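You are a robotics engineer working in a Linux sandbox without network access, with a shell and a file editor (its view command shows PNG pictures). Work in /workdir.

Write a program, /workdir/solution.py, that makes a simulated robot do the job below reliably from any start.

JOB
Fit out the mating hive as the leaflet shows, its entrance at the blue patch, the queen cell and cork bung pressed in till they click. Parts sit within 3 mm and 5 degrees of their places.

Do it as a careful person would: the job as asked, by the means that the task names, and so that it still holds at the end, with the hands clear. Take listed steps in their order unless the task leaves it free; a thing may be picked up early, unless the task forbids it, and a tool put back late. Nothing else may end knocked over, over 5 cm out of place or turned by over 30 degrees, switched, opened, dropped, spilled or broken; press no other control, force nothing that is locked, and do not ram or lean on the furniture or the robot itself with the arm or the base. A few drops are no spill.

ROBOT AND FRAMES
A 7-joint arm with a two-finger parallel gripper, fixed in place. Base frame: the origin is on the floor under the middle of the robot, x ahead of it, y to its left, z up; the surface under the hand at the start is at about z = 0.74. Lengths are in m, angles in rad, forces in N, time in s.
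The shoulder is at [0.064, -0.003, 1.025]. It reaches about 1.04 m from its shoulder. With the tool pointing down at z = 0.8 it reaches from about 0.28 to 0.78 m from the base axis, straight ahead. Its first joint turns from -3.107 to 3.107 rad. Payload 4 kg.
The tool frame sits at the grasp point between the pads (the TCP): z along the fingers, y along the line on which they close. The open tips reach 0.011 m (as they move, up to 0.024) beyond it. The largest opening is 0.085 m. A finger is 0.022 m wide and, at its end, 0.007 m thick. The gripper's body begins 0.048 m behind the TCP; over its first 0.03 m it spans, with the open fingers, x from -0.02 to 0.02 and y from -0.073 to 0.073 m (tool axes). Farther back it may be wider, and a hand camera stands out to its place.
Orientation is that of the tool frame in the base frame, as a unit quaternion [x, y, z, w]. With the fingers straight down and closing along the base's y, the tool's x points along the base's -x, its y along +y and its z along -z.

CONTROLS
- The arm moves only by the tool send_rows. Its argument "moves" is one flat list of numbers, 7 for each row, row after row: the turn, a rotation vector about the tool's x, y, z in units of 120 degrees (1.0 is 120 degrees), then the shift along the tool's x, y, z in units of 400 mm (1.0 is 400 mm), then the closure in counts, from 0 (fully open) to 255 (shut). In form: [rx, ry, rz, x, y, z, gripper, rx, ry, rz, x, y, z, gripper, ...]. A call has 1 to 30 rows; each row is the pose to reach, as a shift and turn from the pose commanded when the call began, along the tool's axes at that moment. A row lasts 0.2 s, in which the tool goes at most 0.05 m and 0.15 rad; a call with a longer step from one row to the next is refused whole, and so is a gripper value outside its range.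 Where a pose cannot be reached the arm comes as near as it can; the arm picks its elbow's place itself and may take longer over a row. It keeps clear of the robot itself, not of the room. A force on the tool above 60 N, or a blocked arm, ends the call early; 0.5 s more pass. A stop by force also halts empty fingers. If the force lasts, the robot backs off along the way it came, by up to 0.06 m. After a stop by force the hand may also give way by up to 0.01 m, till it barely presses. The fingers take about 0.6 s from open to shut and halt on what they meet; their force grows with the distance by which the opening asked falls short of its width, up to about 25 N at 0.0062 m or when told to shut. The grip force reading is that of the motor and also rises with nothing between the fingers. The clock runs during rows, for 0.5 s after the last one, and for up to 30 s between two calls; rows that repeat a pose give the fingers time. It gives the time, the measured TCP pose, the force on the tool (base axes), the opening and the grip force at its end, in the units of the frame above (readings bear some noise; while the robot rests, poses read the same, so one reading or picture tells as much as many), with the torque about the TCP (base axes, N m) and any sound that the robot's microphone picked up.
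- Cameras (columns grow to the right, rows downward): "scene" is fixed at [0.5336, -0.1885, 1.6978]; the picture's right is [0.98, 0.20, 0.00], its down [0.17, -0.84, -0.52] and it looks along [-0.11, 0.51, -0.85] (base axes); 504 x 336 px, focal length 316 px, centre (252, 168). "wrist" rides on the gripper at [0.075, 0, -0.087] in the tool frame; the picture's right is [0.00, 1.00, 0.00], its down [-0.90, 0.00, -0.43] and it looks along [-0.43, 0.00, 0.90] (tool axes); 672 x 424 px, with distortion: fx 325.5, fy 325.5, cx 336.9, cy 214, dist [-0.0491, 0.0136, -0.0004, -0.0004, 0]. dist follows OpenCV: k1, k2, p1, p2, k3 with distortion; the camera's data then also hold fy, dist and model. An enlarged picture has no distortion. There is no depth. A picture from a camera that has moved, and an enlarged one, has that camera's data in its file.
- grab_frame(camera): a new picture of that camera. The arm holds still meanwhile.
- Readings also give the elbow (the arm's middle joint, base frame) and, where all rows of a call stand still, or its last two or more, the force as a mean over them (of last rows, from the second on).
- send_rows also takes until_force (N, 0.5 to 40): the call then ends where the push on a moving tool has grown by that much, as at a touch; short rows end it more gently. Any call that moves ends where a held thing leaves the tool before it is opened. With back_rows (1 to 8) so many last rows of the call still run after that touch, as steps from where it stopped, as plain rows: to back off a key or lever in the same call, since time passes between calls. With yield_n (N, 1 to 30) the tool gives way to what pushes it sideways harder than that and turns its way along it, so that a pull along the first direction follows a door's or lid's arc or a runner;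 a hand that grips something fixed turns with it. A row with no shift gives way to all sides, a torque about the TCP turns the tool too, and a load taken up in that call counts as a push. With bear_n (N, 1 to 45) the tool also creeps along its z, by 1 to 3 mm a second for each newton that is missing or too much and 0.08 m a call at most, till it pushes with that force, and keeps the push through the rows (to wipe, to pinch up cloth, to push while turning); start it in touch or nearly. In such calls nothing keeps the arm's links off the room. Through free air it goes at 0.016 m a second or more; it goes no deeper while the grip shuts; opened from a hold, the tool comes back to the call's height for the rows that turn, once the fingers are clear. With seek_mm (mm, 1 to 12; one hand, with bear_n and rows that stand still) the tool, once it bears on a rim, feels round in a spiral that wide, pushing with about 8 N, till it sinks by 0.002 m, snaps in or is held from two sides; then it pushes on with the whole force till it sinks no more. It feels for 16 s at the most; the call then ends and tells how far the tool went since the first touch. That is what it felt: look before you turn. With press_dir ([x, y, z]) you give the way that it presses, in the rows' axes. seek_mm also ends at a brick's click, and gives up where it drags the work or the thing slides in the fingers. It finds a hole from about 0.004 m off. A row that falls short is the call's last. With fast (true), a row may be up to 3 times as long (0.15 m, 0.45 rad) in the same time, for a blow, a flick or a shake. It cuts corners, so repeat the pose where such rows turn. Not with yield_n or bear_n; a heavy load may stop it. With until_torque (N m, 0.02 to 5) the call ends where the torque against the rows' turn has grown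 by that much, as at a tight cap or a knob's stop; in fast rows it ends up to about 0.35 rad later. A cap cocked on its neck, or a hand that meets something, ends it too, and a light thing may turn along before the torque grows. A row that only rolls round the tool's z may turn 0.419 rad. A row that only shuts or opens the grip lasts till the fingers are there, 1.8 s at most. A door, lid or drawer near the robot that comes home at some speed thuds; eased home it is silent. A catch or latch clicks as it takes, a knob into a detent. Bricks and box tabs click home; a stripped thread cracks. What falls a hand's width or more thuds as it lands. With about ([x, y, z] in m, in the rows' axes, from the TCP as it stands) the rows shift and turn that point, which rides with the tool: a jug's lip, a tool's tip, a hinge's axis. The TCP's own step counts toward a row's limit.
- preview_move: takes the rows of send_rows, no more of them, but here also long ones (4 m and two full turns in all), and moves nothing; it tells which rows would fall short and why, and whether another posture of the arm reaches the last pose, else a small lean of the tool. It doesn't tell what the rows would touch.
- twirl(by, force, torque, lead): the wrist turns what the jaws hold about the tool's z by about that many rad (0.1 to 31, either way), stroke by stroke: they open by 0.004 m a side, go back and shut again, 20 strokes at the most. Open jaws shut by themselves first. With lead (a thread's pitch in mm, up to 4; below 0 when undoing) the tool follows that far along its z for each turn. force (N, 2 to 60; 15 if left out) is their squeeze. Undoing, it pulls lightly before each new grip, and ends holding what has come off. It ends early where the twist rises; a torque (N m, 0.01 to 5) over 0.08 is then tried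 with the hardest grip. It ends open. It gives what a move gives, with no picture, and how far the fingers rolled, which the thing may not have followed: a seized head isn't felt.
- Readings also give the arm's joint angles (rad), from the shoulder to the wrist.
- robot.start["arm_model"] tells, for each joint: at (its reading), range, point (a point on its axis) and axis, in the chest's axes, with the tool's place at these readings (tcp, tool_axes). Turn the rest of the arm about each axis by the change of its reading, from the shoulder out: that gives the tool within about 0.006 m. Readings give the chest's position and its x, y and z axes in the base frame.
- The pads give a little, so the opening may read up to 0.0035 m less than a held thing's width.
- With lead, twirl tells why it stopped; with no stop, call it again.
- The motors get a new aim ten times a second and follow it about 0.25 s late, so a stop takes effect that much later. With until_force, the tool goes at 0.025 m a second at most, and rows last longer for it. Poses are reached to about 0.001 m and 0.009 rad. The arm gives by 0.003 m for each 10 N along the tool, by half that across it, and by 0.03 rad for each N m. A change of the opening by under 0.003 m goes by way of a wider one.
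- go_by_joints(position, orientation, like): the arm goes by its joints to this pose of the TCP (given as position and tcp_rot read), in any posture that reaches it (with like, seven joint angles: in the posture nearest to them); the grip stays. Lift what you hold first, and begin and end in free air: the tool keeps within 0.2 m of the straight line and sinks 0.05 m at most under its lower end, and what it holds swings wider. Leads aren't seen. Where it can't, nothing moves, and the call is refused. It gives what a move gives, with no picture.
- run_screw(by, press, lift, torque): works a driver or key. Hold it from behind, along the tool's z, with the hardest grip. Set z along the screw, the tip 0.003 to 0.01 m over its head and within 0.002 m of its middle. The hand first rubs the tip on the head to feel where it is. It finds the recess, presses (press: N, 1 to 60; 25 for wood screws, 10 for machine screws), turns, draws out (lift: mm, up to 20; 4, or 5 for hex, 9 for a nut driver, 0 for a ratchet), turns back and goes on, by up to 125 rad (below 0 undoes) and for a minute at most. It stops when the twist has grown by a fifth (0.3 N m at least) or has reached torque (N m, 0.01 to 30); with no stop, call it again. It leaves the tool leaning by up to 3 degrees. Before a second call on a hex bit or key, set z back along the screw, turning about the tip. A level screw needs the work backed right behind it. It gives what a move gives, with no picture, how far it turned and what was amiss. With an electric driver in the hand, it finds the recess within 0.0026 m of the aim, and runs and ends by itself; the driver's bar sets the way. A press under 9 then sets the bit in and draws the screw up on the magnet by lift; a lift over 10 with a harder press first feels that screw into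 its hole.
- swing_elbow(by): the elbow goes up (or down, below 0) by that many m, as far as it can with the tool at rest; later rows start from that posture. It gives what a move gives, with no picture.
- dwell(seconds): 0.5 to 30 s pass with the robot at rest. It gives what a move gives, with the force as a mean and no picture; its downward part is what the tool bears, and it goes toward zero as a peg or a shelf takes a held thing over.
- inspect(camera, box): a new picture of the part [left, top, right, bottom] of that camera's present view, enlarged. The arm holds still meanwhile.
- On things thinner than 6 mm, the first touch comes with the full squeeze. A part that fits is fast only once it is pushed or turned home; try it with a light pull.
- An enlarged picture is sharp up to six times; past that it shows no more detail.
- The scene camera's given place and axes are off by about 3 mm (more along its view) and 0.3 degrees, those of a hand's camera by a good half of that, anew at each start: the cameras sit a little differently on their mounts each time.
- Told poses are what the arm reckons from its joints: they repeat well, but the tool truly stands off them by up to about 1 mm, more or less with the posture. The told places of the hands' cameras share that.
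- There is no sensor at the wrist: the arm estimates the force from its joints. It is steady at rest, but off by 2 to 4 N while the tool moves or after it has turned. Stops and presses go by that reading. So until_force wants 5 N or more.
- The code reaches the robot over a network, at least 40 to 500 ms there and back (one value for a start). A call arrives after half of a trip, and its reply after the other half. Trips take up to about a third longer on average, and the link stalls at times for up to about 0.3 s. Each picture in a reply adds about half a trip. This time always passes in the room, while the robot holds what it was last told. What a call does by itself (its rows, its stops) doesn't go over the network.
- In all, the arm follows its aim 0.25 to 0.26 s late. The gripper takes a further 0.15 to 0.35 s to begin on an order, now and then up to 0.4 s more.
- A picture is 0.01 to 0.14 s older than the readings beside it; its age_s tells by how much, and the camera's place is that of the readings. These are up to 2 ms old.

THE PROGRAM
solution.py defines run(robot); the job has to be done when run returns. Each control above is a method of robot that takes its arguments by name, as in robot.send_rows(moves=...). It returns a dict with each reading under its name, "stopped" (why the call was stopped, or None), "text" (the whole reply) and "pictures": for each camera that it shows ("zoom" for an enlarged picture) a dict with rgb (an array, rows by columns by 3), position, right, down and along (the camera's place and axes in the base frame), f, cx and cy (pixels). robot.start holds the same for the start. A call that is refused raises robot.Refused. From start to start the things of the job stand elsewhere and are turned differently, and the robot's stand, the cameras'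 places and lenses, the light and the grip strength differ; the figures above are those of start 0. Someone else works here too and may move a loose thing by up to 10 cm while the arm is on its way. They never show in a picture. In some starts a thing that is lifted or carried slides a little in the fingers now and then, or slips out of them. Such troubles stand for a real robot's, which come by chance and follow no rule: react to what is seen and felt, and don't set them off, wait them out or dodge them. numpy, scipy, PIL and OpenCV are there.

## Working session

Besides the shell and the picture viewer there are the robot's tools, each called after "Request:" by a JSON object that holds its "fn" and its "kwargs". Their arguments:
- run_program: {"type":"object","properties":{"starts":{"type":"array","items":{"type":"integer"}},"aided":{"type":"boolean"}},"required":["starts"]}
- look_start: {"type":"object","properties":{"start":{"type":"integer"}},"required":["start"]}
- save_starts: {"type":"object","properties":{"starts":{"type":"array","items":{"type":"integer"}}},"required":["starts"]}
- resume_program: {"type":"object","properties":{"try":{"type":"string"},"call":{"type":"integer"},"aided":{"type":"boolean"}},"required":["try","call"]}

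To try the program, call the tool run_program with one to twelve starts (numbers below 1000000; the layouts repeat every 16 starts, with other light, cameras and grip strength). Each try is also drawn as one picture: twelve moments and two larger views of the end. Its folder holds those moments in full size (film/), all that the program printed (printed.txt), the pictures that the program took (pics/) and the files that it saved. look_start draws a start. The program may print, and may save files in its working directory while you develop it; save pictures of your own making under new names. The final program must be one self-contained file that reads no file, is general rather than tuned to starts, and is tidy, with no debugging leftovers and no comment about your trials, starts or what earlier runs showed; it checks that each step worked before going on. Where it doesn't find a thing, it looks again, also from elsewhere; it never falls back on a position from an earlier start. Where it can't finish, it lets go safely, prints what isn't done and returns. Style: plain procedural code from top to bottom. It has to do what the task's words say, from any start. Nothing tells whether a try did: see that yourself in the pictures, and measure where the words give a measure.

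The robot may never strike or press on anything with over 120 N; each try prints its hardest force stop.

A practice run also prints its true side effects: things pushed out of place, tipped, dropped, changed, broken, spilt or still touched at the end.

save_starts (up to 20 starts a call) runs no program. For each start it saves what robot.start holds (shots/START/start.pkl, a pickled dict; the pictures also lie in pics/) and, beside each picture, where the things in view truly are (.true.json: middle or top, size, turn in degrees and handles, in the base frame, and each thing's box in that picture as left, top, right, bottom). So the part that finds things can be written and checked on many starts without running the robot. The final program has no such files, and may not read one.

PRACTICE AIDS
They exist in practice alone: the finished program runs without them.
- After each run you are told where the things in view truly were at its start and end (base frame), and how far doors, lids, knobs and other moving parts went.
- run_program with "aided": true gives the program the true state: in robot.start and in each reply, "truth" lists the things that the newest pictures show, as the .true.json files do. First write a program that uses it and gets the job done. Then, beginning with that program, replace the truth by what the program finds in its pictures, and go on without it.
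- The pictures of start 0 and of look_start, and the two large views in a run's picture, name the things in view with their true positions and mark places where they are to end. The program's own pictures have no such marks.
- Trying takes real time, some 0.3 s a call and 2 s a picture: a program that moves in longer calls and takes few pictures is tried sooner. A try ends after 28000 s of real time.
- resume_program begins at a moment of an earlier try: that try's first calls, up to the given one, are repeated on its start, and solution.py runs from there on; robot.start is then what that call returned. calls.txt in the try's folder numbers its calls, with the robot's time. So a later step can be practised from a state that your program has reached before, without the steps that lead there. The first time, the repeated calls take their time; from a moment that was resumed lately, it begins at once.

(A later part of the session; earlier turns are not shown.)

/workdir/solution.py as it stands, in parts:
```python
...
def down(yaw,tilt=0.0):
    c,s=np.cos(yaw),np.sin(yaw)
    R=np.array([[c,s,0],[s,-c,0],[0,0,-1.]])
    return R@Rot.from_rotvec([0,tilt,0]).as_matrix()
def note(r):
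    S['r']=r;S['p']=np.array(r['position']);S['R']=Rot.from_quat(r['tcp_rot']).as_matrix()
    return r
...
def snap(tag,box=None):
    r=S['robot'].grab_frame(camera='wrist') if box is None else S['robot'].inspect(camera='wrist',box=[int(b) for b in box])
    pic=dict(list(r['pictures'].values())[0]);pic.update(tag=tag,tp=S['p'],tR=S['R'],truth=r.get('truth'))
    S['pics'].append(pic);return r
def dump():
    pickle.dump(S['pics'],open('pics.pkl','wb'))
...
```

```bash
cd /workdir; cat > dev/p1.py <<'E'
"""Fit out the mating hive as its leaflet shows.

Every part has a small model (solids and edges).  The models are searched for
and fitted in the hand camera's pictures: on the table before a part is picked
up, in the fingers before it is put in, and in the hive afterwards.

Lengths are in mm and angles in degrees.  A pose is a 4 x 4 matrix.  A part's
own frame lies in the middle of its foot.  The hive's frame lies on the floor
board under the middle of the body, x toward the feeder, -y toward the entrance.
"""
import cv2
import numpy as np
from scipy.ndimage import gaussian_filter1d
from scipy.spatial import ConvexHull
from scipy.spatial.transform import Rotation

# What is known about the robot and the things while the program runs.
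state = {}


# ---------------------------------------------------------------- poses

def shift(x=0.0, y=0.0, z=0.0):
    pose = np.eye(4)
    pose[:3, 3] = x, y, z
    return pose


def turn(x=0.0, y=0.0, z=0.0):
    pose = np.eye(4)
    pose[:3, :3] = cv2.Rodrigues(np.radians([x, y, z]).astype(float))[0]
    return pose


def inverse(pose):
    return np.linalg.inv(pose)


def apply(pose, points):
    return np.asarray(points, float) @ pose[:3, :3].T + pose[:3, 3]


def rotation_of(pose):
    return Rotation.from_matrix(pose[:3, :3]).as_rotvec(degrees=True)


def length(vectors):
    return np.linalg.norm(vectors, axis=-1)


def unit(vectors):
    return np.asarray(vectors, float) / (length(vectors)[..., None] + 1e-12)


def heading(vector):
    return float(np.degrees(np.arctan2(vector[1], vector[0])))


def angle_between(a, b):
    return float(np.degrees(np.arccos(np.clip(unit(a) @ unit(b), -1, 1))))


def wrap(angle):
    return (angle + 180.0) % 360.0 - 180.0


def sin(angle):
    return np.sin(np.radians(angle))


def cos(angle):
    return np.cos(np.radians(angle))


def blend(a, b, share):
    pose = a @ turn(*(rotation_of(inverse(a) @ b) * share))
    pose[:3, 3] += (b[:3, 3] - a[:3, 3]) * share
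    return pose


UP = np.array([0.0, 0.0, 1.0])
DOWN = turn(x=180)
TABLE = 740.0
FLOOR_HEIGHT = 28.0


# ---------------------------------------------------------------- shapes

def rectangle(x0, x1, y0, y1, z):
    return np.array([(x0, y0, z), (x1, y0, z), (x1, y1, z), (x0, y1, z)], float)


def centred(half_x, half_y, z, x=0.0, y=0.0):
    return rectangle(x - half_x, x + half_x, y - half_y, y + half_y, z)


def circle(radius, z, x=0.0, count=32):
    angles = np.arange(count) * 360.0 / count
    return np.stack([x + radius * cos(angles), radius * sin(angles), np.full(count, z)], 1)


def outline(*rings):
    return [(a, b) for ring in rings for a, b in zip(ring, np.roll(ring, -1, 0))]


def cage(low, high):
    return outline(low, high) + list(zip(low, high))


def solid(*rings):
    """A convex solid: its corners and the planes of its faces."""
    corners = np.concatenate(rings)
    planes = np.unique(ConvexHull(corners).equations.round(5), axis=0)
    return {"corners": corners, "planes": planes}


def box(x0, x1, y0, y1, z0, z1):
    return solid(rectangle(x0, x1, y0, y1, z0), rectangle(x0, x1, y0, y1, z1))


def drum(radius, z0, z1):
    return solid(circle(radius, z0, count=16), circle(radius, z1, count=16))


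def dotted(edges, spacing):
    """Points along edges, with the edges' directions."""
    points, ways = [np.zeros((0, 3))], [np.zeros((0, 3))]
    for a, b in np.array(edges, float).reshape(-1, 2, 3):
        count = max(1, int(length(b - a) / spacing))
        points.append(a + (b - a) * (np.arange(count)[:, None] + 0.5) / count)
        ways.append(np.tile(unit(b - a), (count, 1)))
    return np.concatenate(points), np.concatenate(ways)


def model(solids, edges=(), spacing=2.5, barrels=()):
    """Barrels (radius, z0, z1) are round sides, whose outline depends on the eye."""
    corners = np.concatenate([piece["corners"] for piece in solids])
    low, high = corners.min(0), corners.max(0)
    return {"solids": solids, "dots": dotted(edges, spacing), "spacing": spacing, "barrels": barrels,
            "corners": corners, "low": low, "high": high, "middle": (low + high) / 2}


def floor_model():
    cleats = [box(x - 6, x + 6, -40, 40, 0, 10) for x in (-137, 137)]
    cleats += [box(x - 18, x + 18, y - 5.5, y + 5.5, 0, 10) for x in (-103, 103) for y in (-74.4, 74.4)]
    edges = outline(rectangle(-142, 142, -114, 80, 0), rectangle(-75, 5, -111.5, -86.5, 0),
                    centred(50.8, 35.8, 0, x=-35))
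    return model([box(-142, 142, -114, 80, -28, -5)] + cleats, edges)


def grille_model():
    slots = [centred(1.85, 4.2, 4, x=0.4 + 5.95 * (i - 7.5), y=10.1 * (j - 2.5))
             for i in range(16) for j in range(6)]
    edges = outline(centred(50, 35, 4), centred(20, 4, 17), *slots)
    return model([box(-50, 50, -35, 35, 0, 4), box(-20, 20, -4, 4, 3, 17)], edges, spacing=4.3)


def body_model():
    solids = [box(-130, -119, -68, 68, 0, 100), box(119, 130, -68, 68, 0, 100)]
    edges = cage(centred(130, 68, 0), centred(130, 68, 100)) + outline(centred(119, 62, 100))
    spacers = [(x - 6.8, x + 6.8) for x in (-82.5, -49.5, -16.5, 16.5)] + [(-119, -108.7), (42.7, 54.5), (61, 119)]
    for side in (-1, 1):
        solids += [box(-130, 130, 62 * side, 68 * side, 0, 100), box(-130, 130, 56 * side, 68 * side, 0, 88)]
        edges += [((-119, 56 * side, z), (119, 56 * side, z)) for z in (0, 88)]
        for x0, x1 in spacers:
            solids.append(box(x0, x1, 56 * side, 63 * side, 87, 97))
            edges += outline(rectangle(x0, x1, 56 * side, 62 * side, 96.5))[0:2]
            edges += [((x0, 56 * side, 96.5), (x0, 62 * side, 96.5))]
            edges += [((x, 56 * side, 88), (x, 56 * side, 96.5)) for x in (x0, x1)]
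        for x0 in (51, 60.5):
            solids.append(box(x0, x0 + 4, 51 * side, 57 * side, 0, 86))
            edges += [((x, 51 * side, 0), (x, 51 * side, 83)) for x in (x0, x0 + 4)]
        solids.append(box(-35 + 22.7 * side, -35 + 28 * side, -78, -67, 0, 25))
        solids.append(box(-35 + 17 * side, -35 + 28 * side, -78, -75, 0, 25))
        edges += outline(rectangle(-35 + 17 * side, -35 + 28 * side, -78, -75, 25))
        edges += [((119 * side, -56, 0), (119 * side, 56, 0))]
    return model(solids, edges, spacing=2.8)


def slab_model(half_x, half_y, height, bevel, spacing):
    """An upright block with bevels round its top and its foot."""
    foot, top = centred(half_x - bevel, half_y - bevel, 0), centred(half_x - bevel, half_y - bevel, height)
    low, high = centred(half_x, half_y, bevel), centred(half_x, half_y, height - bevel)
    return model([solid(foot, low, high, top)], cage(low, high) + outline(top), spacing)


def tub_model():
    solids = [box(-25, 25, -53, 53, 0, 3)]
    for side in (-1, 1):
        solids += [box(22 * side, 25 * side, -53, 53, 0, 92), box(-25, 25, 50 * side, 53 * side, 0, 92)]
    return model(solids, cage(centred(25, 53, 0), centred(25, 53, 92)) + cage(centred(22, 50, 3), centred(22, 50, 92)))


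def frame_model():
    edges = cage(centred(8.9, 60.9, 70.2), centred(8.9, 60.9, 79.8)) + cage(centred(6, 50, 0), centred(6, 50, 70))
    edges += [((x, y, 6), (x, y, 70)) for x in (-6, 6) for y in (-42, 42)]
    return model([box(-9, 9, -61, 61, 70, 80), box(-6, 6, -50, 50, 0, 72)], edges, spacing=2.0)


def crown_model():
    edges = outline(centred(135, 73, 12), centred(10, 30, 26, x=10), circle(7.35, 12, x=-49.5), circle(13.2, 12, x=91))
    return model([box(-135, 135, -73, 73, 0, 12), box(0, 20, -30, 30, 10, 26)], edges)


def roof_model():
    edges = cage(centred(143, 81, 0), centred(143, 81, 42)) + outline(centred(60, 10, 58))
    return model([box(-143, 143, -81, 81, 0, 42), box(-60, 60, -10, 10, 40, 58)], edges)


def bung_model():
    return model([drum(13, 0, 12), drum(17, 10, 19), drum(16, 12, 20)], outline(circle(16, 20), circle(17, 19)),
                 spacing=1.5, barrels=[(17, 10, 19)])


def cell_model():
    edges = outline(circle(12, 37.5), circle(12, 26), circle(7, 18.5, count=16), circle(5, 16, count=16),
                    circle(3, 0, count=12))
    return model([drum(12, 26, 38), drum(7, 18.5, 28), drum(5, 5, 20), drum(3, 0, 7)], edges,
                 spacing=1.1, barrels=[(12, 26, 37), (7, 18.5, 26), (5, 5, 16)])


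def leaflet_model():
    low, high = rectangle(-210, 210, -96.5, 96.5, 0), rectangle(-210, 210, 37, 40, 265)
    return model([solid(low, high)], outline(np.array([low[0], low[1], high[1], high[0]])), spacing=8)


def holders_model():
    """The frame rack, the gate's stand and the cell's block, in the hive's frame."""
    return model([box(170, 425, -68, 68, -28, -20), box(-42, 12, -238, -222, -28, -4),
                  box(-131, -99, -161, -129, -28, 1), box(396, 408, -60, 60, -22, 0)]
                 + [box(x - 11, x + 11, -56, 56, -22, 0) for x in RACK_SLOTS])


RACK_SLOTS = (195, 235, 275, 315, 355)
MODELS = {"floor": floor_model(), "grille": grille_model(), "body": body_model(),
          "gate": slab_model(22, 3, 52, 1, 1.0), "excluder": slab_model(2, 54.5, 96, 0.7, 2.0),
          "tub": tub_model(), "fondant": slab_model(18, 45, 80, 2.7, 2.0), "frame": frame_model(),
          "crown": crown_model(), "bung": bung_model(), "cell": cell_model(), "roof": roof_model(),
          "leaflet": leaflet_model(), "holders": holders_model(),
          "robot": model([drum(62, 0, 400), box(-200, 130, -160, 160, -50, 10)])}


def kind_of(name):
    return name.split()[0]


def model_of(name):
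    return MODELS[kind_of(name)]


def tip_reach(opening):
    """How far the finger tips stand beyond the TCP."""
    return -32.6 + np.sqrt(57.15 ** 2 - (opening / 2 - 4.9) ** 2)


def hand_model(opening):
    """The gripper with camera and wrist in the tool's frame; 'skin' are points on it."""
    opening = int(round(opening))
    hands = state.setdefault("hands", {})
    if opening not in hands:
        pad, tip = opening / 2, tip_reach(opening)
        pieces = [(circle(30, -62, count=12) * (0.7, 1.3, 1), circle(40, -85, count=12), 12),
                  (centred(20, 20, -48), centred(20, 38, -70), 10),
                  (circle(40, -85, count=12), circle(48, -150, count=12), 20),
                  (circle(48, -150, count=12), circle(55, -350, count=12), 30),
                  (rectangle(58, 98, -22, 22, -77), rectangle(50, 108, -22, 22, -125), 12),
                  (rectangle(40, 82, -47, 47, -135), rectangle(40, 82, -47, 47, -180), 20),
                  (rectangle(-70, -35, -25, 25, -85), rectangle(-70, -35, -25, 25, -140), 14)]
        for side in (-1, 1):
            for half, (a0, a1, za), (b0, b1, zb), spacing in (
                    (11, (pad, pad + 7, tip), (pad, pad + 7, tip - 38), 3),
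                    (8, (pad + 6, pad + 11, tip - 6), (pad + 6, pad + 13, tip - 12), 4),
                    (8, (pad + 6, pad + 13, tip - 12), (pad + 6, pad + 15, tip - 38), 5),
                    (14, (pad + 2, pad + 16, tip - 36), (pad + 2, pad + 33, tip - 56), 7),
                    (19.5, (pad + 2, pad + 14, tip - 39), (7, 19, -77), 7),
                    (14, (pad + 18, pad + 33, tip - 54), (45, 56 + opening / 5, -80), 9)):
                pieces.append((rectangle(-half, half, a0 * side, a1 * side, za),
                               rectangle(-half, half, b0 * side, b1 * side, zb), spacing))
        hands[opening] = model([solid(a, b) for a, b, _ in pieces])
        hands[opening]["skin"] = np.concatenate(
            [hands[opening]["corners"]] + [dotted(cage(a, b), spacing)[0] for a, b, spacing in pieces])
    return hands[opening]


def skin_of(name):
    """Points on the box round a part."""
    (x0, y0, z0), (x1, y1, z1) = model_of(name)["low"], model_of(name)["high"]
    low, high = rectangle(x0, x1, y0, y1, z0), rectangle(x0, x1, y0, y1, z1)
    ribs = [((x, y0, z0), (x, y1, z0)) for x in np.arange(x0, x1, 25)]
    return np.concatenate([low, high, dotted(cage(low, high) + ribs, 10)[0]])


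def clearance(points, skip=(), enough=25.0):
    """The least distance from the points to the known things, up to enough."""
    least = enough
    for name, pose in state["places"].items():
        if name in skip:
            continue
        shape = model_of(name)
        local = apply(inverse(pose), points)
        local = local[((local > shape["low"] - least) & (local < shape["high"] + least)).all(1)]
        for piece in shape["solids"] if len(local) else ():
            least = min(least, (local @ piece["planes"][:, :3].T + piece["planes"][:, 3]).max(1).min())
    return least


def hidden(eye, points, screens):
    """Which points lie behind one of the screens, given as (model, pose, growth)."""
    behind = np.zeros(len(points), bool)
    for shape, pose, growth in screens:
        back = inverse(pose)
        local, origin = apply(back, points), apply(back, eye)
        ways = origin - local + 1e-9
        near, far = (shape["low"] - 2 - local) / ways, (shape["high"] + 2 - local) / ways
        chosen = np.flatnonzero(np.maximum(np.minimum(near, far).max(1), 0) < np.maximum(near, far).min(1))
        for piece in shape["solids"] if len(chosen) else ():
            normals, offsets = piece["planes"][:, :3], piece["planes"][:, 3] - growth
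            rate = ways[chosen] @ normals.T + 1e-12
            crossing = -(local[chosen] @ normals.T + offsets) / rate
            enters = np.where(rate < 0, crossing, 0).max(1).clip(0)
            leaves = np.where(rate > 0, crossing, 1).min(1).clip(None, 1)
            behind[chosen[enters < leaves]] = True
    return behind


E
cat > dev/p2.py <<'E'
# ---------------------------------------------------------------- pictures

def view_of(picture):
    """A picture without distortion, with the pose that its camera is told to have."""
    rgb, focal = np.ascontiguousarray(picture["rgb"]), picture["f"]
    centre = np.array([picture["cx"], picture["cy"]]) - 0.5
    if picture.get("dist") is not None:
        lens = np.array([[focal, 0, centre[0]], [0, focal, centre[1]], [0, 0, 1]])
        rgb = cv2.undistort(rgb, lens, np.array(picture["dist"], float))
    told = shift(*(np.array(picture["position"]) * 1000))
    told[:3, :3] = Rotation.from_matrix(np.array([picture["right"], picture["down"], picture["along"]]).T).as_matrix()
    smooth = cv2.GaussianBlur(rgb.astype(np.float32), (0, 0), 0.8)
    return {"rgb": smooth, "focal": focal, "centre": centre, "size": np.array(rgb.shape[1::-1]),
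            "camera": told, "screens": []}


def project(view, points):
    local = apply(inverse(view["camera"]), points)
    depth = np.maximum(local[..., 2], 1.0)
    return local[..., :2] / depth[..., None] * view["focal"] + view["centre"], depth


def in_frame(view, pixels, border=4):
    return ((pixels > border) & (pixels < view["size"] - 1 - border)).all(-1)


def sample(image, pixels):
    pixels = pixels.astype(np.float32)
    return cv2.remap(image, pixels[..., 0], pixels[..., 1], cv2.INTER_LINEAR, borderMode=cv2.BORDER_REPLICATE)


def snap(points=None, margin=12.0):
    """A picture from the hand, enlarged round the given points."""
    lens = dict(state["lens"], camera=state["tool"] @ state["mount"])
    size, half, middle = lens["size"], lens["size"] / 2, lens["size"] / 2
    if points is not None:
        pixels, depth = project(lens, points)
        spare = (margin * lens["focal"] / depth)[:, None]
        low, high = (pixels - spare).min(0).clip(0, size), (pixels + spare).max(0).clip(0, size)
        half = size / 2 * np.clip(((high - low) / size).max(), 0.22, 1.0)
        middle = np.clip((low + high) / 2, half, size - half)
    corners = [int(round(value)) for value in (*(middle - half), *(middle + half))]
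    view = view_of(state["robot"].inspect(camera="wrist", box=corners)["pictures"]["zoom"])
    view["tool"] = view["camera"] @ inverse(state["told mount"])
    view["camera"] = view["tool"] @ state["mount"]
    view["screens"] = [(hand_model(state["opening"]), view["tool"], 1.0)]
    return view


def screens_for(name):
    return [(model_of(other), pose, -0.4) for other, pose in state["places"].items() if other != name]


def visible_dots(name, pose, view, screens):
    """The points on a thing's edges that the view shows, and the edges' directions."""
    shape, eye = model_of(name), view["camera"][:3, 3]
    points, ways = shape["dots"]
    local_eye = apply(inverse(pose), eye)
    for radius, z0, z1 in shape["barrels"]:
        if length(local_eye[:2]) > 2 * radius:
            spread = np.degrees(np.arccos(radius / length(local_eye[:2])))
            sides = [[(radius * cos(a), radius * sin(a), z) for z in (z0, z1)]
                     for a in (heading(local_eye) - spread, heading(local_eye) + spread)]
            more = dotted(sides, shape["spacing"])
            points, ways = np.concatenate([points, more[0]]), np.concatenate([ways, more[1]])
    points, ways = apply(pose, points), ways @ pose[:3, :3].T
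    keep = in_frame(view, project(view, points)[0]) & (length(np.cross(ways, unit(points - eye))) > 0.1)
    points, ways = points[keep], ways[keep]
    keep = ~hidden(eye, points, [(shape, pose, -0.4)] + view["screens"] + screens)
    return points[keep], ways[keep]


def edge_profiles(view, points, ways, pivot, spread, reach):
    """Look for edges across each model edge, and tell how the pose moves it."""
    pixels, depth = project(view, points)
    step = project(view, points + 0.1 * ways)[0] - pixels
    along = unit(step)
    across = along[:, ::-1] * (1, -1)
    rays = (pixels - view["centre"]) / view["focal"]
    pull = np.c_[across, -(across * rays).sum(1)] * (view["focal"] / depth)[:, None] @ view["camera"][:3, :3].T
    twist = np.cross(points - pivot[:3, 3], pull) * np.pi / 180
    slopes = np.c_[pull @ pivot[:3, :3], twist @ pivot[:3, :3]] * spread
    half = int(np.clip(reach * np.percentile(length(slopes), 90) + 6, 6, 90))
    offsets = np.arange(-half - 2, half + 3, dtype=float)
    lines = pixels[:, None] + across[:, None] * offsets[None, :, None]
    strip = sum(sample(view["rgb"], lines + along[:, None] * k) for k in (-3, -1.5, 0, 1.5, 3)) / 5
    rise = length(strip[:, 2:] - strip[:, :-2])
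    left, here, right = rise[:, :-2], rise[:, 1:-1], rise[:, 2:]
    faint = 2.0 + 0.02 * strip[:, 2:-2].mean(2) + 1.2 * np.median(rise)
    strength = here ** 2 / (here ** 2 + faint ** 2) * ((here > left) & (here >= right)) * in_frame(view, lines[:, 2:-2], 2)
    exact = offsets[2:-2] + (0.5 * (left - right) / np.minimum(left - 2 * here + right, -1e-6)).clip(-0.5, 0.5)
    return {"slopes": slopes, "strength": strength, "exact": exact, "half": half,
            "scale": np.median(length(pull)), "share": (length(step) * 10 / length(pull)).clip(0.3, 1)}


def pull_to_edges(profiles, moves, home, blurs, trust):
    """Let trial moves of a pose slide to the nearest edges; gives moves, scores and the best one's firmness."""
    for blur in blurs:
        tables = []
        for found in profiles:
            sigma = max(0.7, blur * found["scale"])
            weight = gaussian_filter1d(found["strength"], sigma, axis=1, mode="constant")
            target = gaussian_filter1d(found["strength"] * found["exact"], sigma, axis=1, mode="constant")
            tables.append((sigma, weight * sigma * 2.507, target / (weight + 1e-9)))
        for _ in range(3):
            firmness = np.tile(np.eye(6), (len(moves), 1, 1))
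            drift = np.tile(home, (len(moves), 1))
            matched = np.zeros(len(moves))
            for found, (sigma, weight, target) in zip(profiles, tables):
                slopes, rows = found["slopes"], np.arange(len(found["slopes"]))
                columns = np.rint(moves @ slopes.T + found["half"]).astype(int).clip(0, 2 * found["half"])
                near = weight[rows, columns]
                matched += near.clip(0, 1) @ found["share"]
                near = near / (near + 0.3) * found["share"] * trust / sigma ** 2
                firmness += (near @ (slopes[:, :, None] * slopes[:, None]).reshape(-1, 36)).reshape(-1, 6, 6)
                drift += (near * target[rows, columns]) @ slopes
            moves = np.linalg.solve(firmness, drift[..., None])[..., 0]
    best = np.argmax(matched * trust * 3 - 0.5 * ((moves - home) ** 2).sum(1))
    return moves[best], matched[best] / sum(found["share"].sum() for found in profiles), firmness[best]


def fit(name, pose, views, spread, pivot=None, screens=None):
    """Fit a thing's edges to the views.

    spread is how far the pose may be off: along and about the axes of the pivot.
    Gives the pose, the share of its edges that were found, and its firmness.
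    """
    spread = np.maximum(np.array(spread, float), 1e-3)
    shape = model_of(name)
    pivot = shift(*apply(pose, shape["middle"])) if pivot is None else pivot
    screens = screens_for(name) if screens is None else screens
    trust = shape["spacing"] / 20
    widest = max(spread[:3].max(), np.radians(spread[3:].max()) * length(shape["high"] - shape["low"]) / 2)
    starts = np.random.default_rng(0).normal(size=(80, 6)) * np.linspace(0, 1.6, 80)[:, None] ** 0.5
    total, support, firmness = np.zeros(6), 0.0, np.eye(6)
    for moves, reach, first_blur in ((starts, 3.0, 0.3 * widest), (0.15 * starts[::4], 0.6, 0.05 * widest),
                                     (starts[:1], 0.1, 0.0)):
        dots = [(view, *visible_dots(name, pose, view, screens)) for view in views]
        profiles = [edge_profiles(*seen, pivot, spread, reach) for seen in dots if len(seen[1]) > 5]
        if not profiles:
            return pose, 0.0, firmness
        blurs = [first_blur * 0.6 ** k for k in range(8) if first_blur * 0.6 ** k > 0.3] + [0.25]
        move, support, firmness = pull_to_edges(profiles, moves, -total, blurs, trust)
        total = total + move
        moved = pivot @ shift(*(move * spread)[:3]) @ turn(*(move * spread)[3:])
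        pose, pivot = moved @ inverse(pivot) @ pose, moved
    return pose, support, firmness / np.outer(spread, spread)


E
cat > dev/p3.py <<'E'
# ---------------------------------------------------------------- moving the arm

SHOULDER = np.array([60.0, 0.0, 1025.0])
UPPER_ARM, FOREARM, HAND = 421.0, 314.5, 309.5


def take_readings(reply):
    tool = shift(*(np.array(reply["position"]) * 1000))
    tool[:3, :3] = Rotation.from_quat(reply["tcp_rot"]).as_matrix()
    state.update(tool=tool, opening=reply["opening"] * 1000, joints=reply["joint angles"],
                 force=np.array(reply["wrist_force"]), reply=reply)


def posture(pose):
    """Joint angles for a pose with the elbow up, or None out of reach."""
    wrist = pose[:3, 3] - HAND * pose[:3, 2] - SHOULDER
    span = length(wrist)
    if not 250 < span < 726 or length(wrist[:2]) < 150:
        return None
    rise = 90 - angle_between(wrist, UP)
    shoulder = 90 - rise - np.degrees(np.arccos((UPPER_ARM ** 2 + span ** 2 - FOREARM ** 2) / (2 * UPPER_ARM * span)))
    elbow = np.degrees(np.arccos((span ** 2 - UPPER_ARM ** 2 - FOREARM ** 2) / (2 * UPPER_ARM * FOREARM)))
    local = turn(y=-shoulder - elbow) @ turn(z=-heading(wrist)) @ pose
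    bend = angle_between(local[:3, 2], UP)
    if not 12 < bend < 113 or abs(heading(local[:3, 2])) > 100:
        return None
    return np.array([-heading(wrist), shoulder, 0, elbow, -heading(local[:3, 2]), bend,
                     wrap(heading(pose[:3, 0]) - heading(wrist))])


def polar(pose):
    """A pose as bearing, radius, height, roll, and lean across and along the radius."""
    spoke = pose[:3, 3] - SHOULDER
    local = turn(z=-heading(spoke)) @ pose
    lean = unit(np.cross(-UP, local[:3, 2])) * angle_between(-UP, local[:3, 2])
    roll = heading((turn(*-lean) @ local)[:3, 0])
    return np.array([heading(spoke), length(spoke[:2]), pose[2, 3], roll, lean[0], lean[1]])


def from_polar(values):
    bearing, radius, height, roll, lean_x, lean_y = values
    return (shift(*SHOULDER[:2]) @ turn(z=bearing) @ shift(radius, 0, height)
            @ turn(lean_x, lean_y) @ turn(z=roll) @ DOWN)


def send(poses, **options):
    """Send the tool through the poses.  Gives why it stopped early, or None."""
    for first in range(0, len(poses), 30):
        batch, moves = poses[first:first + 30], []
        for pose in batch:
            step = inverse(state["aim"]) @ pose
            moves += [*(rotation_of(step) / 120), *(step[:3, 3] / 400), state["closure"]]
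        take_readings(state["robot"].send_rows(moves=[float(value) for value in moves], **options))
        if state["reply"]["stopped"]:
            line = [blend(a, b, share) for a, b in zip([state["aim"]] + batch, batch) for share in np.linspace(0, 1, 60)]
            nearest = min(line, key=lambda pose: pose_gap(pose, state["tool"]))
            state["aim"] = nearest if pose_gap(nearest, state["tool"]) < 3 else state["tool"]
            return state["reply"]["stopped"]
        state["aim"] = batch[-1]
    return None


def pose_gap(a, b):
    """How far apart two poses are; a degree counts as 2 mm."""
    return float(np.hypot(length(a[:3, 3] - b[:3, 3]), 2 * length(rotation_of(inverse(a) @ b))))


def paced(path, stride):
    """Rows along a path that start and end gently."""
    cost = np.cumsum([0] + [max(length(a[:3, 3] - b[:3, 3]) / stride, length(rotation_of(inverse(a) @ b)) / 7.5, 1e-6)
                            for a, b in zip(path, path[1:])])
    count = 1
    while True:
        speeds = np.minimum(np.minimum(np.arange(count) + 1, count - np.arange(count)) / 3, 1)
        if speeds.sum() >= cost[-1]:
            break
        count += 1
    marks = np.interp(np.cumsum(speeds) / speeds.sum() * cost[-1], cost, np.arange(len(path)))
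    legs = np.minimum(marks.astype(int), len(path) - 2)
    return [blend(path[leg], path[leg + 1], mark - leg) for leg, mark in zip(legs, marks)]


def move(pose, stride=25.0, rest=0, **options):
    """Go straight to a pose."""
    return send(paced([state["aim"], pose], stride) + [pose] * rest, **options)


def feel(pose, force=7.0, stride=4.0):
    """Go slowly toward a pose till something pushes back."""
    count = int(np.ceil(pose_gap(state["aim"], pose) / stride + 1e-6))
    return send([blend(state["aim"], pose, (k + 1) / count) for k in range(count)], until_force=force)


def grip(opening):
    state["closure"] = float(np.clip(255 * (1 - opening / 85), 0, 255))
    send([state["aim"]] * 2)


def moving_skin():
    """Points on the hand and on what it holds, in the tool's frame."""
    skin = hand_model(max(state["opening"], 85 * (1 - state["closure"] / 255)))["skin"][::3]
    if state["held"]:
        name, in_hand = state["held"]
        skin = np.concatenate([skin, apply(in_hand, skin_of(name))])
    return skin


def route(goal):
    """A free path to the goal: up, round the robot, and down."""
    start, end, skin = polar(state["aim"]), polar(goal), moving_skin()
    roll = np.degrees(state["joints"][6])
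    start[3] = roll + wrap(start[3] - roll)
    if abs(start[3] + wrap(end[3] - start[3])) < 195:
        end[3] = start[3] + wrap(end[3] - start[3])
    for margin in (15, 8, 3):
        for lift in (0, 20, 45, 70, 100, 140, 190, 250):
            for radius in (900, 600, 500, 420):
                corners = np.array([start, start, start, end, end, end])
                corners[1:5, 2] = max(start[2], end[2]) + lift
                corners[2:4, 1] = corners[2:4, 1].clip(None, radius)
                for k in (1, 4):
                    while posture(from_polar(corners[k])) is None and corners[k, 2] > corners[0 if k == 1 else 5, 2]:
                        corners[k, 2] -= 10
                path, free = [state["aim"]], True
                for leg, (a, b) in enumerate(zip(corners, corners[1:])):
                    count = int(np.ceil((np.abs(b - a) / (2.5, 20, 20, 6, 5, 5)).max()))
                    for k in range(count if free else 0):
                        path.append(from_polar(a + (b - a) * (k + 1) / count))
                        if leg in (1, 2, 3) and (posture(path[-1]) is None
                                                 or clearance(apply(path[-1], skin), enough=margin) < margin):
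                            free = False
                            break
                if free:
                    return path + [goal]
    return None


def go_by_joints(pose):
    """Let the arm find a fresh posture with the elbow up."""
    like = np.radians(posture(pose)).clip(-2.9, 2.9)
    try:
        take_readings(state["robot"].go_by_joints(
            position=(pose[:3, 3] / 1000).tolist(), like=like.tolist(),
            orientation=Rotation.from_matrix(pose[:3, :3]).as_quat().tolist()))
    except state["robot"].Refused:
        return False
    state["aim"] = state["tool"] if state["reply"]["stopped"] else pose
    return not state["reply"]["stopped"]


def travel(goal, opening=None):
    """Go to a pose through free air, and tell whether the tool got there."""
    if opening is not None:
        state["closure"] = 255 * (1 - opening / 85)
    for _ in range(3):
        path = [state["aim"], goal] if pose_gap(state["aim"], goal) < 12 else route(goal)
        if path is None:
            return False
        if send(paced(path, 30.0 if state["held"] else 45.0) + [goal] * 2):
            return False
        if pose_gap(state["tool"], goal) < 2.5:
            return True
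        state["aim"] = state["tool"]
    return False


def viewpoint(target, distance, direction=UP, aim=10.0):
    """A tool pose from which the camera sees the target from about the given direction."""
    inward = unit(np.r_[SHOULDER[:2] - target[:2], 0])
    roll_now, choices = polar(state["aim"])[3], []
    for slant in (0, 0.15, -0.15, 0.3, -0.3, 0.5, 0.8):
        ray = -unit(unit(direction) + slant * inward)
        lean = turn(*(unit(np.cross(-UP, ray)) * angle_between(-UP, ray)))
        for roll in range(-165, 166, 15):
            camera = shift(*(target - distance * ray)) @ lean @ turn(z=heading(-inward) + roll - 90) @ DOWN @ turn(x=-aim)
            pose = camera @ inverse(state["mount"])
            if posture(pose) is not None:
                choices.append((200 * abs(slant) + 0.1 * abs(roll - roll_now) + angle_between(pose[:3, 2], -UP), pose))
    for _, pose in sorted(choices, key=lambda choice: choice[0]):
        if clearance(apply(pose, hand_model(85)["skin"][::3])) > 20:
            return pose
    return None


E
cat > dev/hooks.py <<'E'


# ---- development hooks
import pickle, builtins, traceback
LOG = []
TRUTH = {}
class Spy:
    def __init__(s, robot): s.r = robot; s.start = robot.start; s.Refused = robot.Refused; s.n = 0; s.last = None
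    def __getattr__(s, k):
        def call(**kw):
            s.n += 1
            r = getattr(s.r, k)(**kw); s.last = r
            if 'clock' in r: TRUTH['clock'] = r['clock']
            if r.get('truth'): TRUTH['now'] = r['truth']
            extra = [l for l in r['text'].split('\n') if l.split(':')[0] not in ('clock','position','tcp_rot','wrist_force','torque','opening','grip_force','joint angles','elbow','chest position','chest axes',"joints allow a turn about the tool's z of")]
            extra = [l for l in extra if 'as much as was asked' not in l and 'mean' not in l[:40]]
            if extra and k not in ('inspect', 'grab_frame'): print('   >>', k, extra)
            return r
        return call
def print(*a):
    builtins.print('[%s %.0fs]' % (getattr(state.get('robot'), 'n', ''), TRUTH.get('clock', 0)), *a)
_snap = snap
def snap(*a, **k):
    v = _snap(*a, **k); r = state['robot'].last
    import sys
    LOG.append(dict(n=state['robot'].n, picture=r['pictures']['zoom'], truth=r.get('truth'), tool=v['tool'], mount=state['mount'], opening=state['opening'],
                    places=dict(state['places']), held=state['held'], by=sys._getframe(1).f_code.co_name, fits=[]))
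    v['id'] = len(LOG) - 1
    return v
_fit = fit
def fit(name, pose, views, spread, pivot=None, screens=None):
    out = _fit(name, pose, views, spread, pivot, screens)
    if LOG: LOG[-1]['fits'].append(dict(name=name, start=pose, views=[v.get('id') for v in views], spread=spread, pivot=pivot, pose=out[0], support=out[1]))
    return out
def brief(T): return '%s %s' % (np.round(T[:3, 3], 1), np.round(rotation_of(T), 2))
_run = run
def run(robot):
    np.set_printoptions(suppress=True, precision=2, linewidth=200)
    try: _run(Spy(robot))
    except Exception: builtins.print(traceback.format_exc())
    finally:
        pickle.dump(dict(log=LOG, start=dict(robot.start), places=state.get('places'), mount=state.get('mount')), open('log.pkl', 'wb'))
E
cat > dev/e5.py <<'E'
def begin(robot):
    state.clear()
    state.update(robot=robot, held=None, places={"robot": shift(*SHOULDER[:2], TABLE)})
    take_readings(robot.start)
    state.update(aim=state["tool"], closure=255 * max(0.0, 1 - state["opening"] / 85),
                 lens=view_of(robot.start["pictures"]["wrist"]))
    state["mount"] = state["told mount"] = inverse(state["tool"]) @ state["lens"]["camera"]

def calibrate(hive):
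    views=[];corners=apply(hive,MODELS["floor"]["corners"])
    bearing=heading(hive[:3,3]-SHOULDER)
    spot=apply(hive,(0,-40,190))
    poses=[shift(*spot)@turn(z=bearing+roll)@DOWN for roll in (120,0,-120)]
    poses+=[shift(*apply(hive,(x,-70,z)))@turn(z=bearing+roll)@DOWN@turn(y=t) for x,z,roll,t in((70,250,-60,15),(-70,200,0,25))]
    for pose in poses:
        print('cal',travel(pose,85),state['joints'])
        views.append(snap(corners))
    return views

def run(robot):
    begin(robot)
    fr=sorted([t for t in robot.start['truth'] if t['name']=='comb frame'],key=lambda t:-t['centre'][1])[0]
    hive=shift(fr['centre'][0]*1000,fr['centre'][1]*1000,768)@turn(z=fr['yaw'])@shift(-195)
    move(shift(z=max(0,1100-state['aim'][2,3]))@state['aim'],45)
    first=from_polar((20,420,1130,0,0,0))
    print('joints',go_by_joints(first),state['joints'])
    snap()
    calibrate(hive)
    for x in(400,140,-140,-400):
        p=viewpoint(apply(hive,(x,-50,-28)),470,aim=8)
        print('survey',brief(p),travel(p,85),state['joints'],np.radians(posture(p)))
        snap()
    r=robot.grab_frame(camera='scene');LOG[-1]['scene']=r['pictures']['scene'];LOG[-1]['struth']=r['truth']
E
cat > dev/mk.sh <<'E'
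#!/bin/bash
cd /workdir; cat dev/p1.py dev/p2.py dev/p3.py "$@" dev/hooks.py > solution.py; python3 -c "import solution"
E
chmod +x dev/mk.sh; dev/mk.sh dev/e5.py
```

```text
(no output)
```

Request:
{"fn": "run_program", "kwargs": {"starts": [2,4], "aided": true}}

```text
start 2: the program ran to its end; ended at 50 s after 22 calls; force stops 0; side effects: none; picture: runs/008_start2/film.png
truly, at the start (base frame, m): hive body middle [0.532, 0.32, 0.79], turned -87.0 degrees; floor grille middle [0.285, 0.168, 0.748], turned -100.0 degrees; feeder tub middle [0.303, -0.105, 0.786], turned 91.0 degrees; comb frame middle [0.505, -0.165, 0.788], turned -90.0 degrees; fondant block middle [0.333, -0.034, 0.78], turned -84.0 degrees; comb frame middle [0.505, -0.205, 0.788], turned -90.0 degrees; comb frame middle [0.505, -0.245, 0.788], turned -90.0 degrees; comb frame middle [0.505, -0.285, 0.788], turned -90.0 degrees; entrance gate middle [0.275, 0.045, 0.771], turned -90.0 degrees; comb frame middle [0.505, -0.325, 0.788], turned -90.0 degrees; crown board middle [0.346, -0.312, 0.753], turned -88.0 degrees; hive roof middle [0.338, 0.399, 0.769], turned -89.0 degrees; queen excluder middle [0.505, -0.372, 0.796], turned -90.0 degrees; queen cell middle [0.363, 0.07, 0.759], turned -57.0 degrees; cork bung middle [0.366, 0.039, 0.75], turned -8.0 degrees; leaflet middle [0.78, 0.011, 0.873], turned -106.0 degrees
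truly, at the end (base frame, m): hive body middle [0.532, 0.32, 0.79], turned -87.0 degrees; floor grille middle [0.285, 0.168, 0.748], turned -100.0 degrees; feeder tub middle [0.303, -0.105, 0.786], turned 91.0 degrees; comb frame middle [0.505, -0.165, 0.788], turned -90.0 degrees; fondant block middle [0.333, -0.034, 0.78], turned -84.0 degrees; entrance gate middle [0.275, 0.045, 0.771], turned -90.0 degrees; crown board middle [0.346, -0.312, 0.753], turned -88.0 degrees; hive roof middle [0.338, 0.399, 0.769], turned -89.0 degrees; queen cell middle [0.363, 0.07, 0.759], turned -57.0 degrees; cork bung middle [0.366, 0.039, 0.75], turned -8.0 degrees
[2 10s] joints True [0.047, 0.281, -0.426, 1.286, 0.119, 1.595, -0.108]
[4 15s] cal True [-0.407, 0.401, -0.654, 1.752, 0.269, 1.08, 1.82]
[6 21s] cal True [-0.061, 0.332, -0.176, 1.763, 0.066, 1.052, -0.07]
[8 26s] cal True [0.271, 0.323, 0.258, 1.778, -0.091, 1.051, -2.007]
[10 30s] cal True [0.227, 0.103, 0.168, 1.881, 0.241, 1.04, -1.15]
[12 34s] cal True [0.347, 0.037, -0.005, 2.208, 0.251, 0.49, -0.485]
[14 39s] survey [ 432.7 -331.2 1103.8] [148.57 -82.55  22.84] True [-0.288, 0.243, 0.503, 1.464, -0.047, 1.168, -0.243] [ 0.66  0.23  0.    1.45  0.11  1.17 -0.35]
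[16 42s] survey [ 417.3  -85.9 1103.8] [167.35 -45.7   25.74] True [0.084, -0.084, 0.202, 1.796, 0.155, 1.148, -0.459] [ 0.14 -0.07  0.    1.79  0.13  1.14 -0.4 ]
[18 46s] survey [ 410.5  165.1 1103.8] [-176.24  -12.79  -27.13] True [0.387, -0.021, -0.138, 1.74, 0.122, 1.143, -0.419] [-0.53 -0.03  0.    1.75  0.13  1.14 -0.39]
[20 49s] survey [ 416.4  407.3 1103.8] [-166.38  -48.4   -25.62] True [0.702, 0.36, -0.316, 1.293, 0.25, 1.236, -0.473] [-0.91  0.34  0.    1.31  0.11  1.21 -0.34]

start 4: the program ran to its end; ended at 46 s after 22 calls; force stops 0; side effects: none; picture: runs/008_start4/film.png
truly, at the start (base frame, m): hive body middle [0.331, 0.832, 0.79], turned -27.0 degrees; floor grille middle [0.232, 0.414, 0.748], turned -55.0 degrees; feeder tub middle [0.435, 0.191, 0.786], turned -49.0 degrees; comb frame middle [0.615, 0.311, 0.788], turned -45.0 degrees; fondant block middle [0.381, 0.243, 0.78], turned -47.0 degrees; comb frame middle [0.643, 0.283, 0.788], turned -45.0 degrees; comb frame middle [0.672, 0.255, 0.788], turned -45.0 degrees; comb frame middle [0.7, 0.226, 0.788], turned -45.0 degrees; entrance gate middle [0.304, 0.297, 0.771], turned -45.0 degrees; comb frame middle [0.728, 0.198, 0.788], turned -45.0 degrees; crown board middle [0.593, 0.066, 0.753], turned -45.0 degrees; hive roof middle [0.111, 0.606, 0.769], turned -48.0 degrees; queen excluder middle [0.762, 0.165, 0.796], turned -45.0 degrees; queen cell middle [0.33, 0.416, 0.759], turned -45.0 degrees; cork bung middle [0.374, 0.338, 0.75], turned -4.0 degrees
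truly, at the end (base frame, m): hive body middle [0.331, 0.832, 0.79], turned -27.0 degrees; floor grille middle [0.232, 0.414, 0.748], turned -55.0 degrees; feeder tub middle [0.435, 0.191, 0.786], turned -49.0 degrees; comb frame middle [0.615, 0.311, 0.788], turned -45.0 degrees; fondant block middle [0.381, 0.243, 0.78], turned -47.0 degrees; comb frame middle [0.643, 0.283, 0.788], turned -45.0 degrees; comb frame middle [0.672, 0.255, 0.788], turned -45.0 degrees; comb frame middle [0.7, 0.226, 0.788], turned -45.0 degrees; entrance gate middle [0.304, 0.297, 0.771], turned -45.0 degrees; comb frame middle [0.728, 0.198, 0.788], turned -45.0 degrees; crown board middle [0.593, 0.066, 0.753], turned -45.0 degrees; hive roof middle [0.111, 0.606, 0.769], turned -48.0 degrees; queen excluder middle [0.762, 0.165, 0.796], turned -45.0 degrees; queen cell middle [0.33, 0.416, 0.759], turned -45.0 degrees; cork bung middle [0.374, 0.338, 0.75], turned -4.0 degrees
[2 10s] joints True [0.031, 0.286, -0.45, 1.281, 0.124, 1.602, -0.112]
[4 16s] cal True [0.443, 0.841, -0.869, 1.119, 0.616, 1.428, 1.705]
[6 21s] cal True [0.628, 0.733, -0.403, 1.124, 0.271, 1.335, -0.173]
[8 26s] cal True [0.864, 0.689, 0.084, 1.145, -0.052, 1.306, -2.059]
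[10 30s] cal True [0.791, 0.487, -0.056, 1.34, 0.276, 1.199, -1.15]
[12 33s] cal True [0.756, 0.403, -0.325, 1.744, 0.372, 0.618, -0.466]
[14 38s] survey [ 678.1  132.4 1103. ] [177.26  -5.88  27.13] True [0.223, 0.583, -0.072, 0.92, 0.147, 1.356, -0.356] [-0.26  0.58  0.    0.93  0.1   1.35 -0.32]
[16 40s] survey [ 497.   298.6 1103. ] [-173.04  -27.82  -26.49] True [0.489, 0.326, -0.244, 1.337, 0.204, 1.216, -0.436] [-0.66  0.31  0.    1.35  0.11  1.2  -0.34]
[18 43s] survey [ 311.6  478.  1103. ] [-157.76  -67.27  -24.15] True [0.867, 0.368, -0.417, 1.299, 0.29, 1.234, -0.496] [-1.14  0.33  0.    1.31  0.11  1.21 -0.34]
[20 46s] survey [ 142.  653. 1103.] [-140.98  -93.29  -21.58] True [1.326, 0.7, -0.452, 0.764, 0.429, 1.454, -0.469] [-1.49  0.66  0.    0.78  0.1   1.41 -0.32]
```

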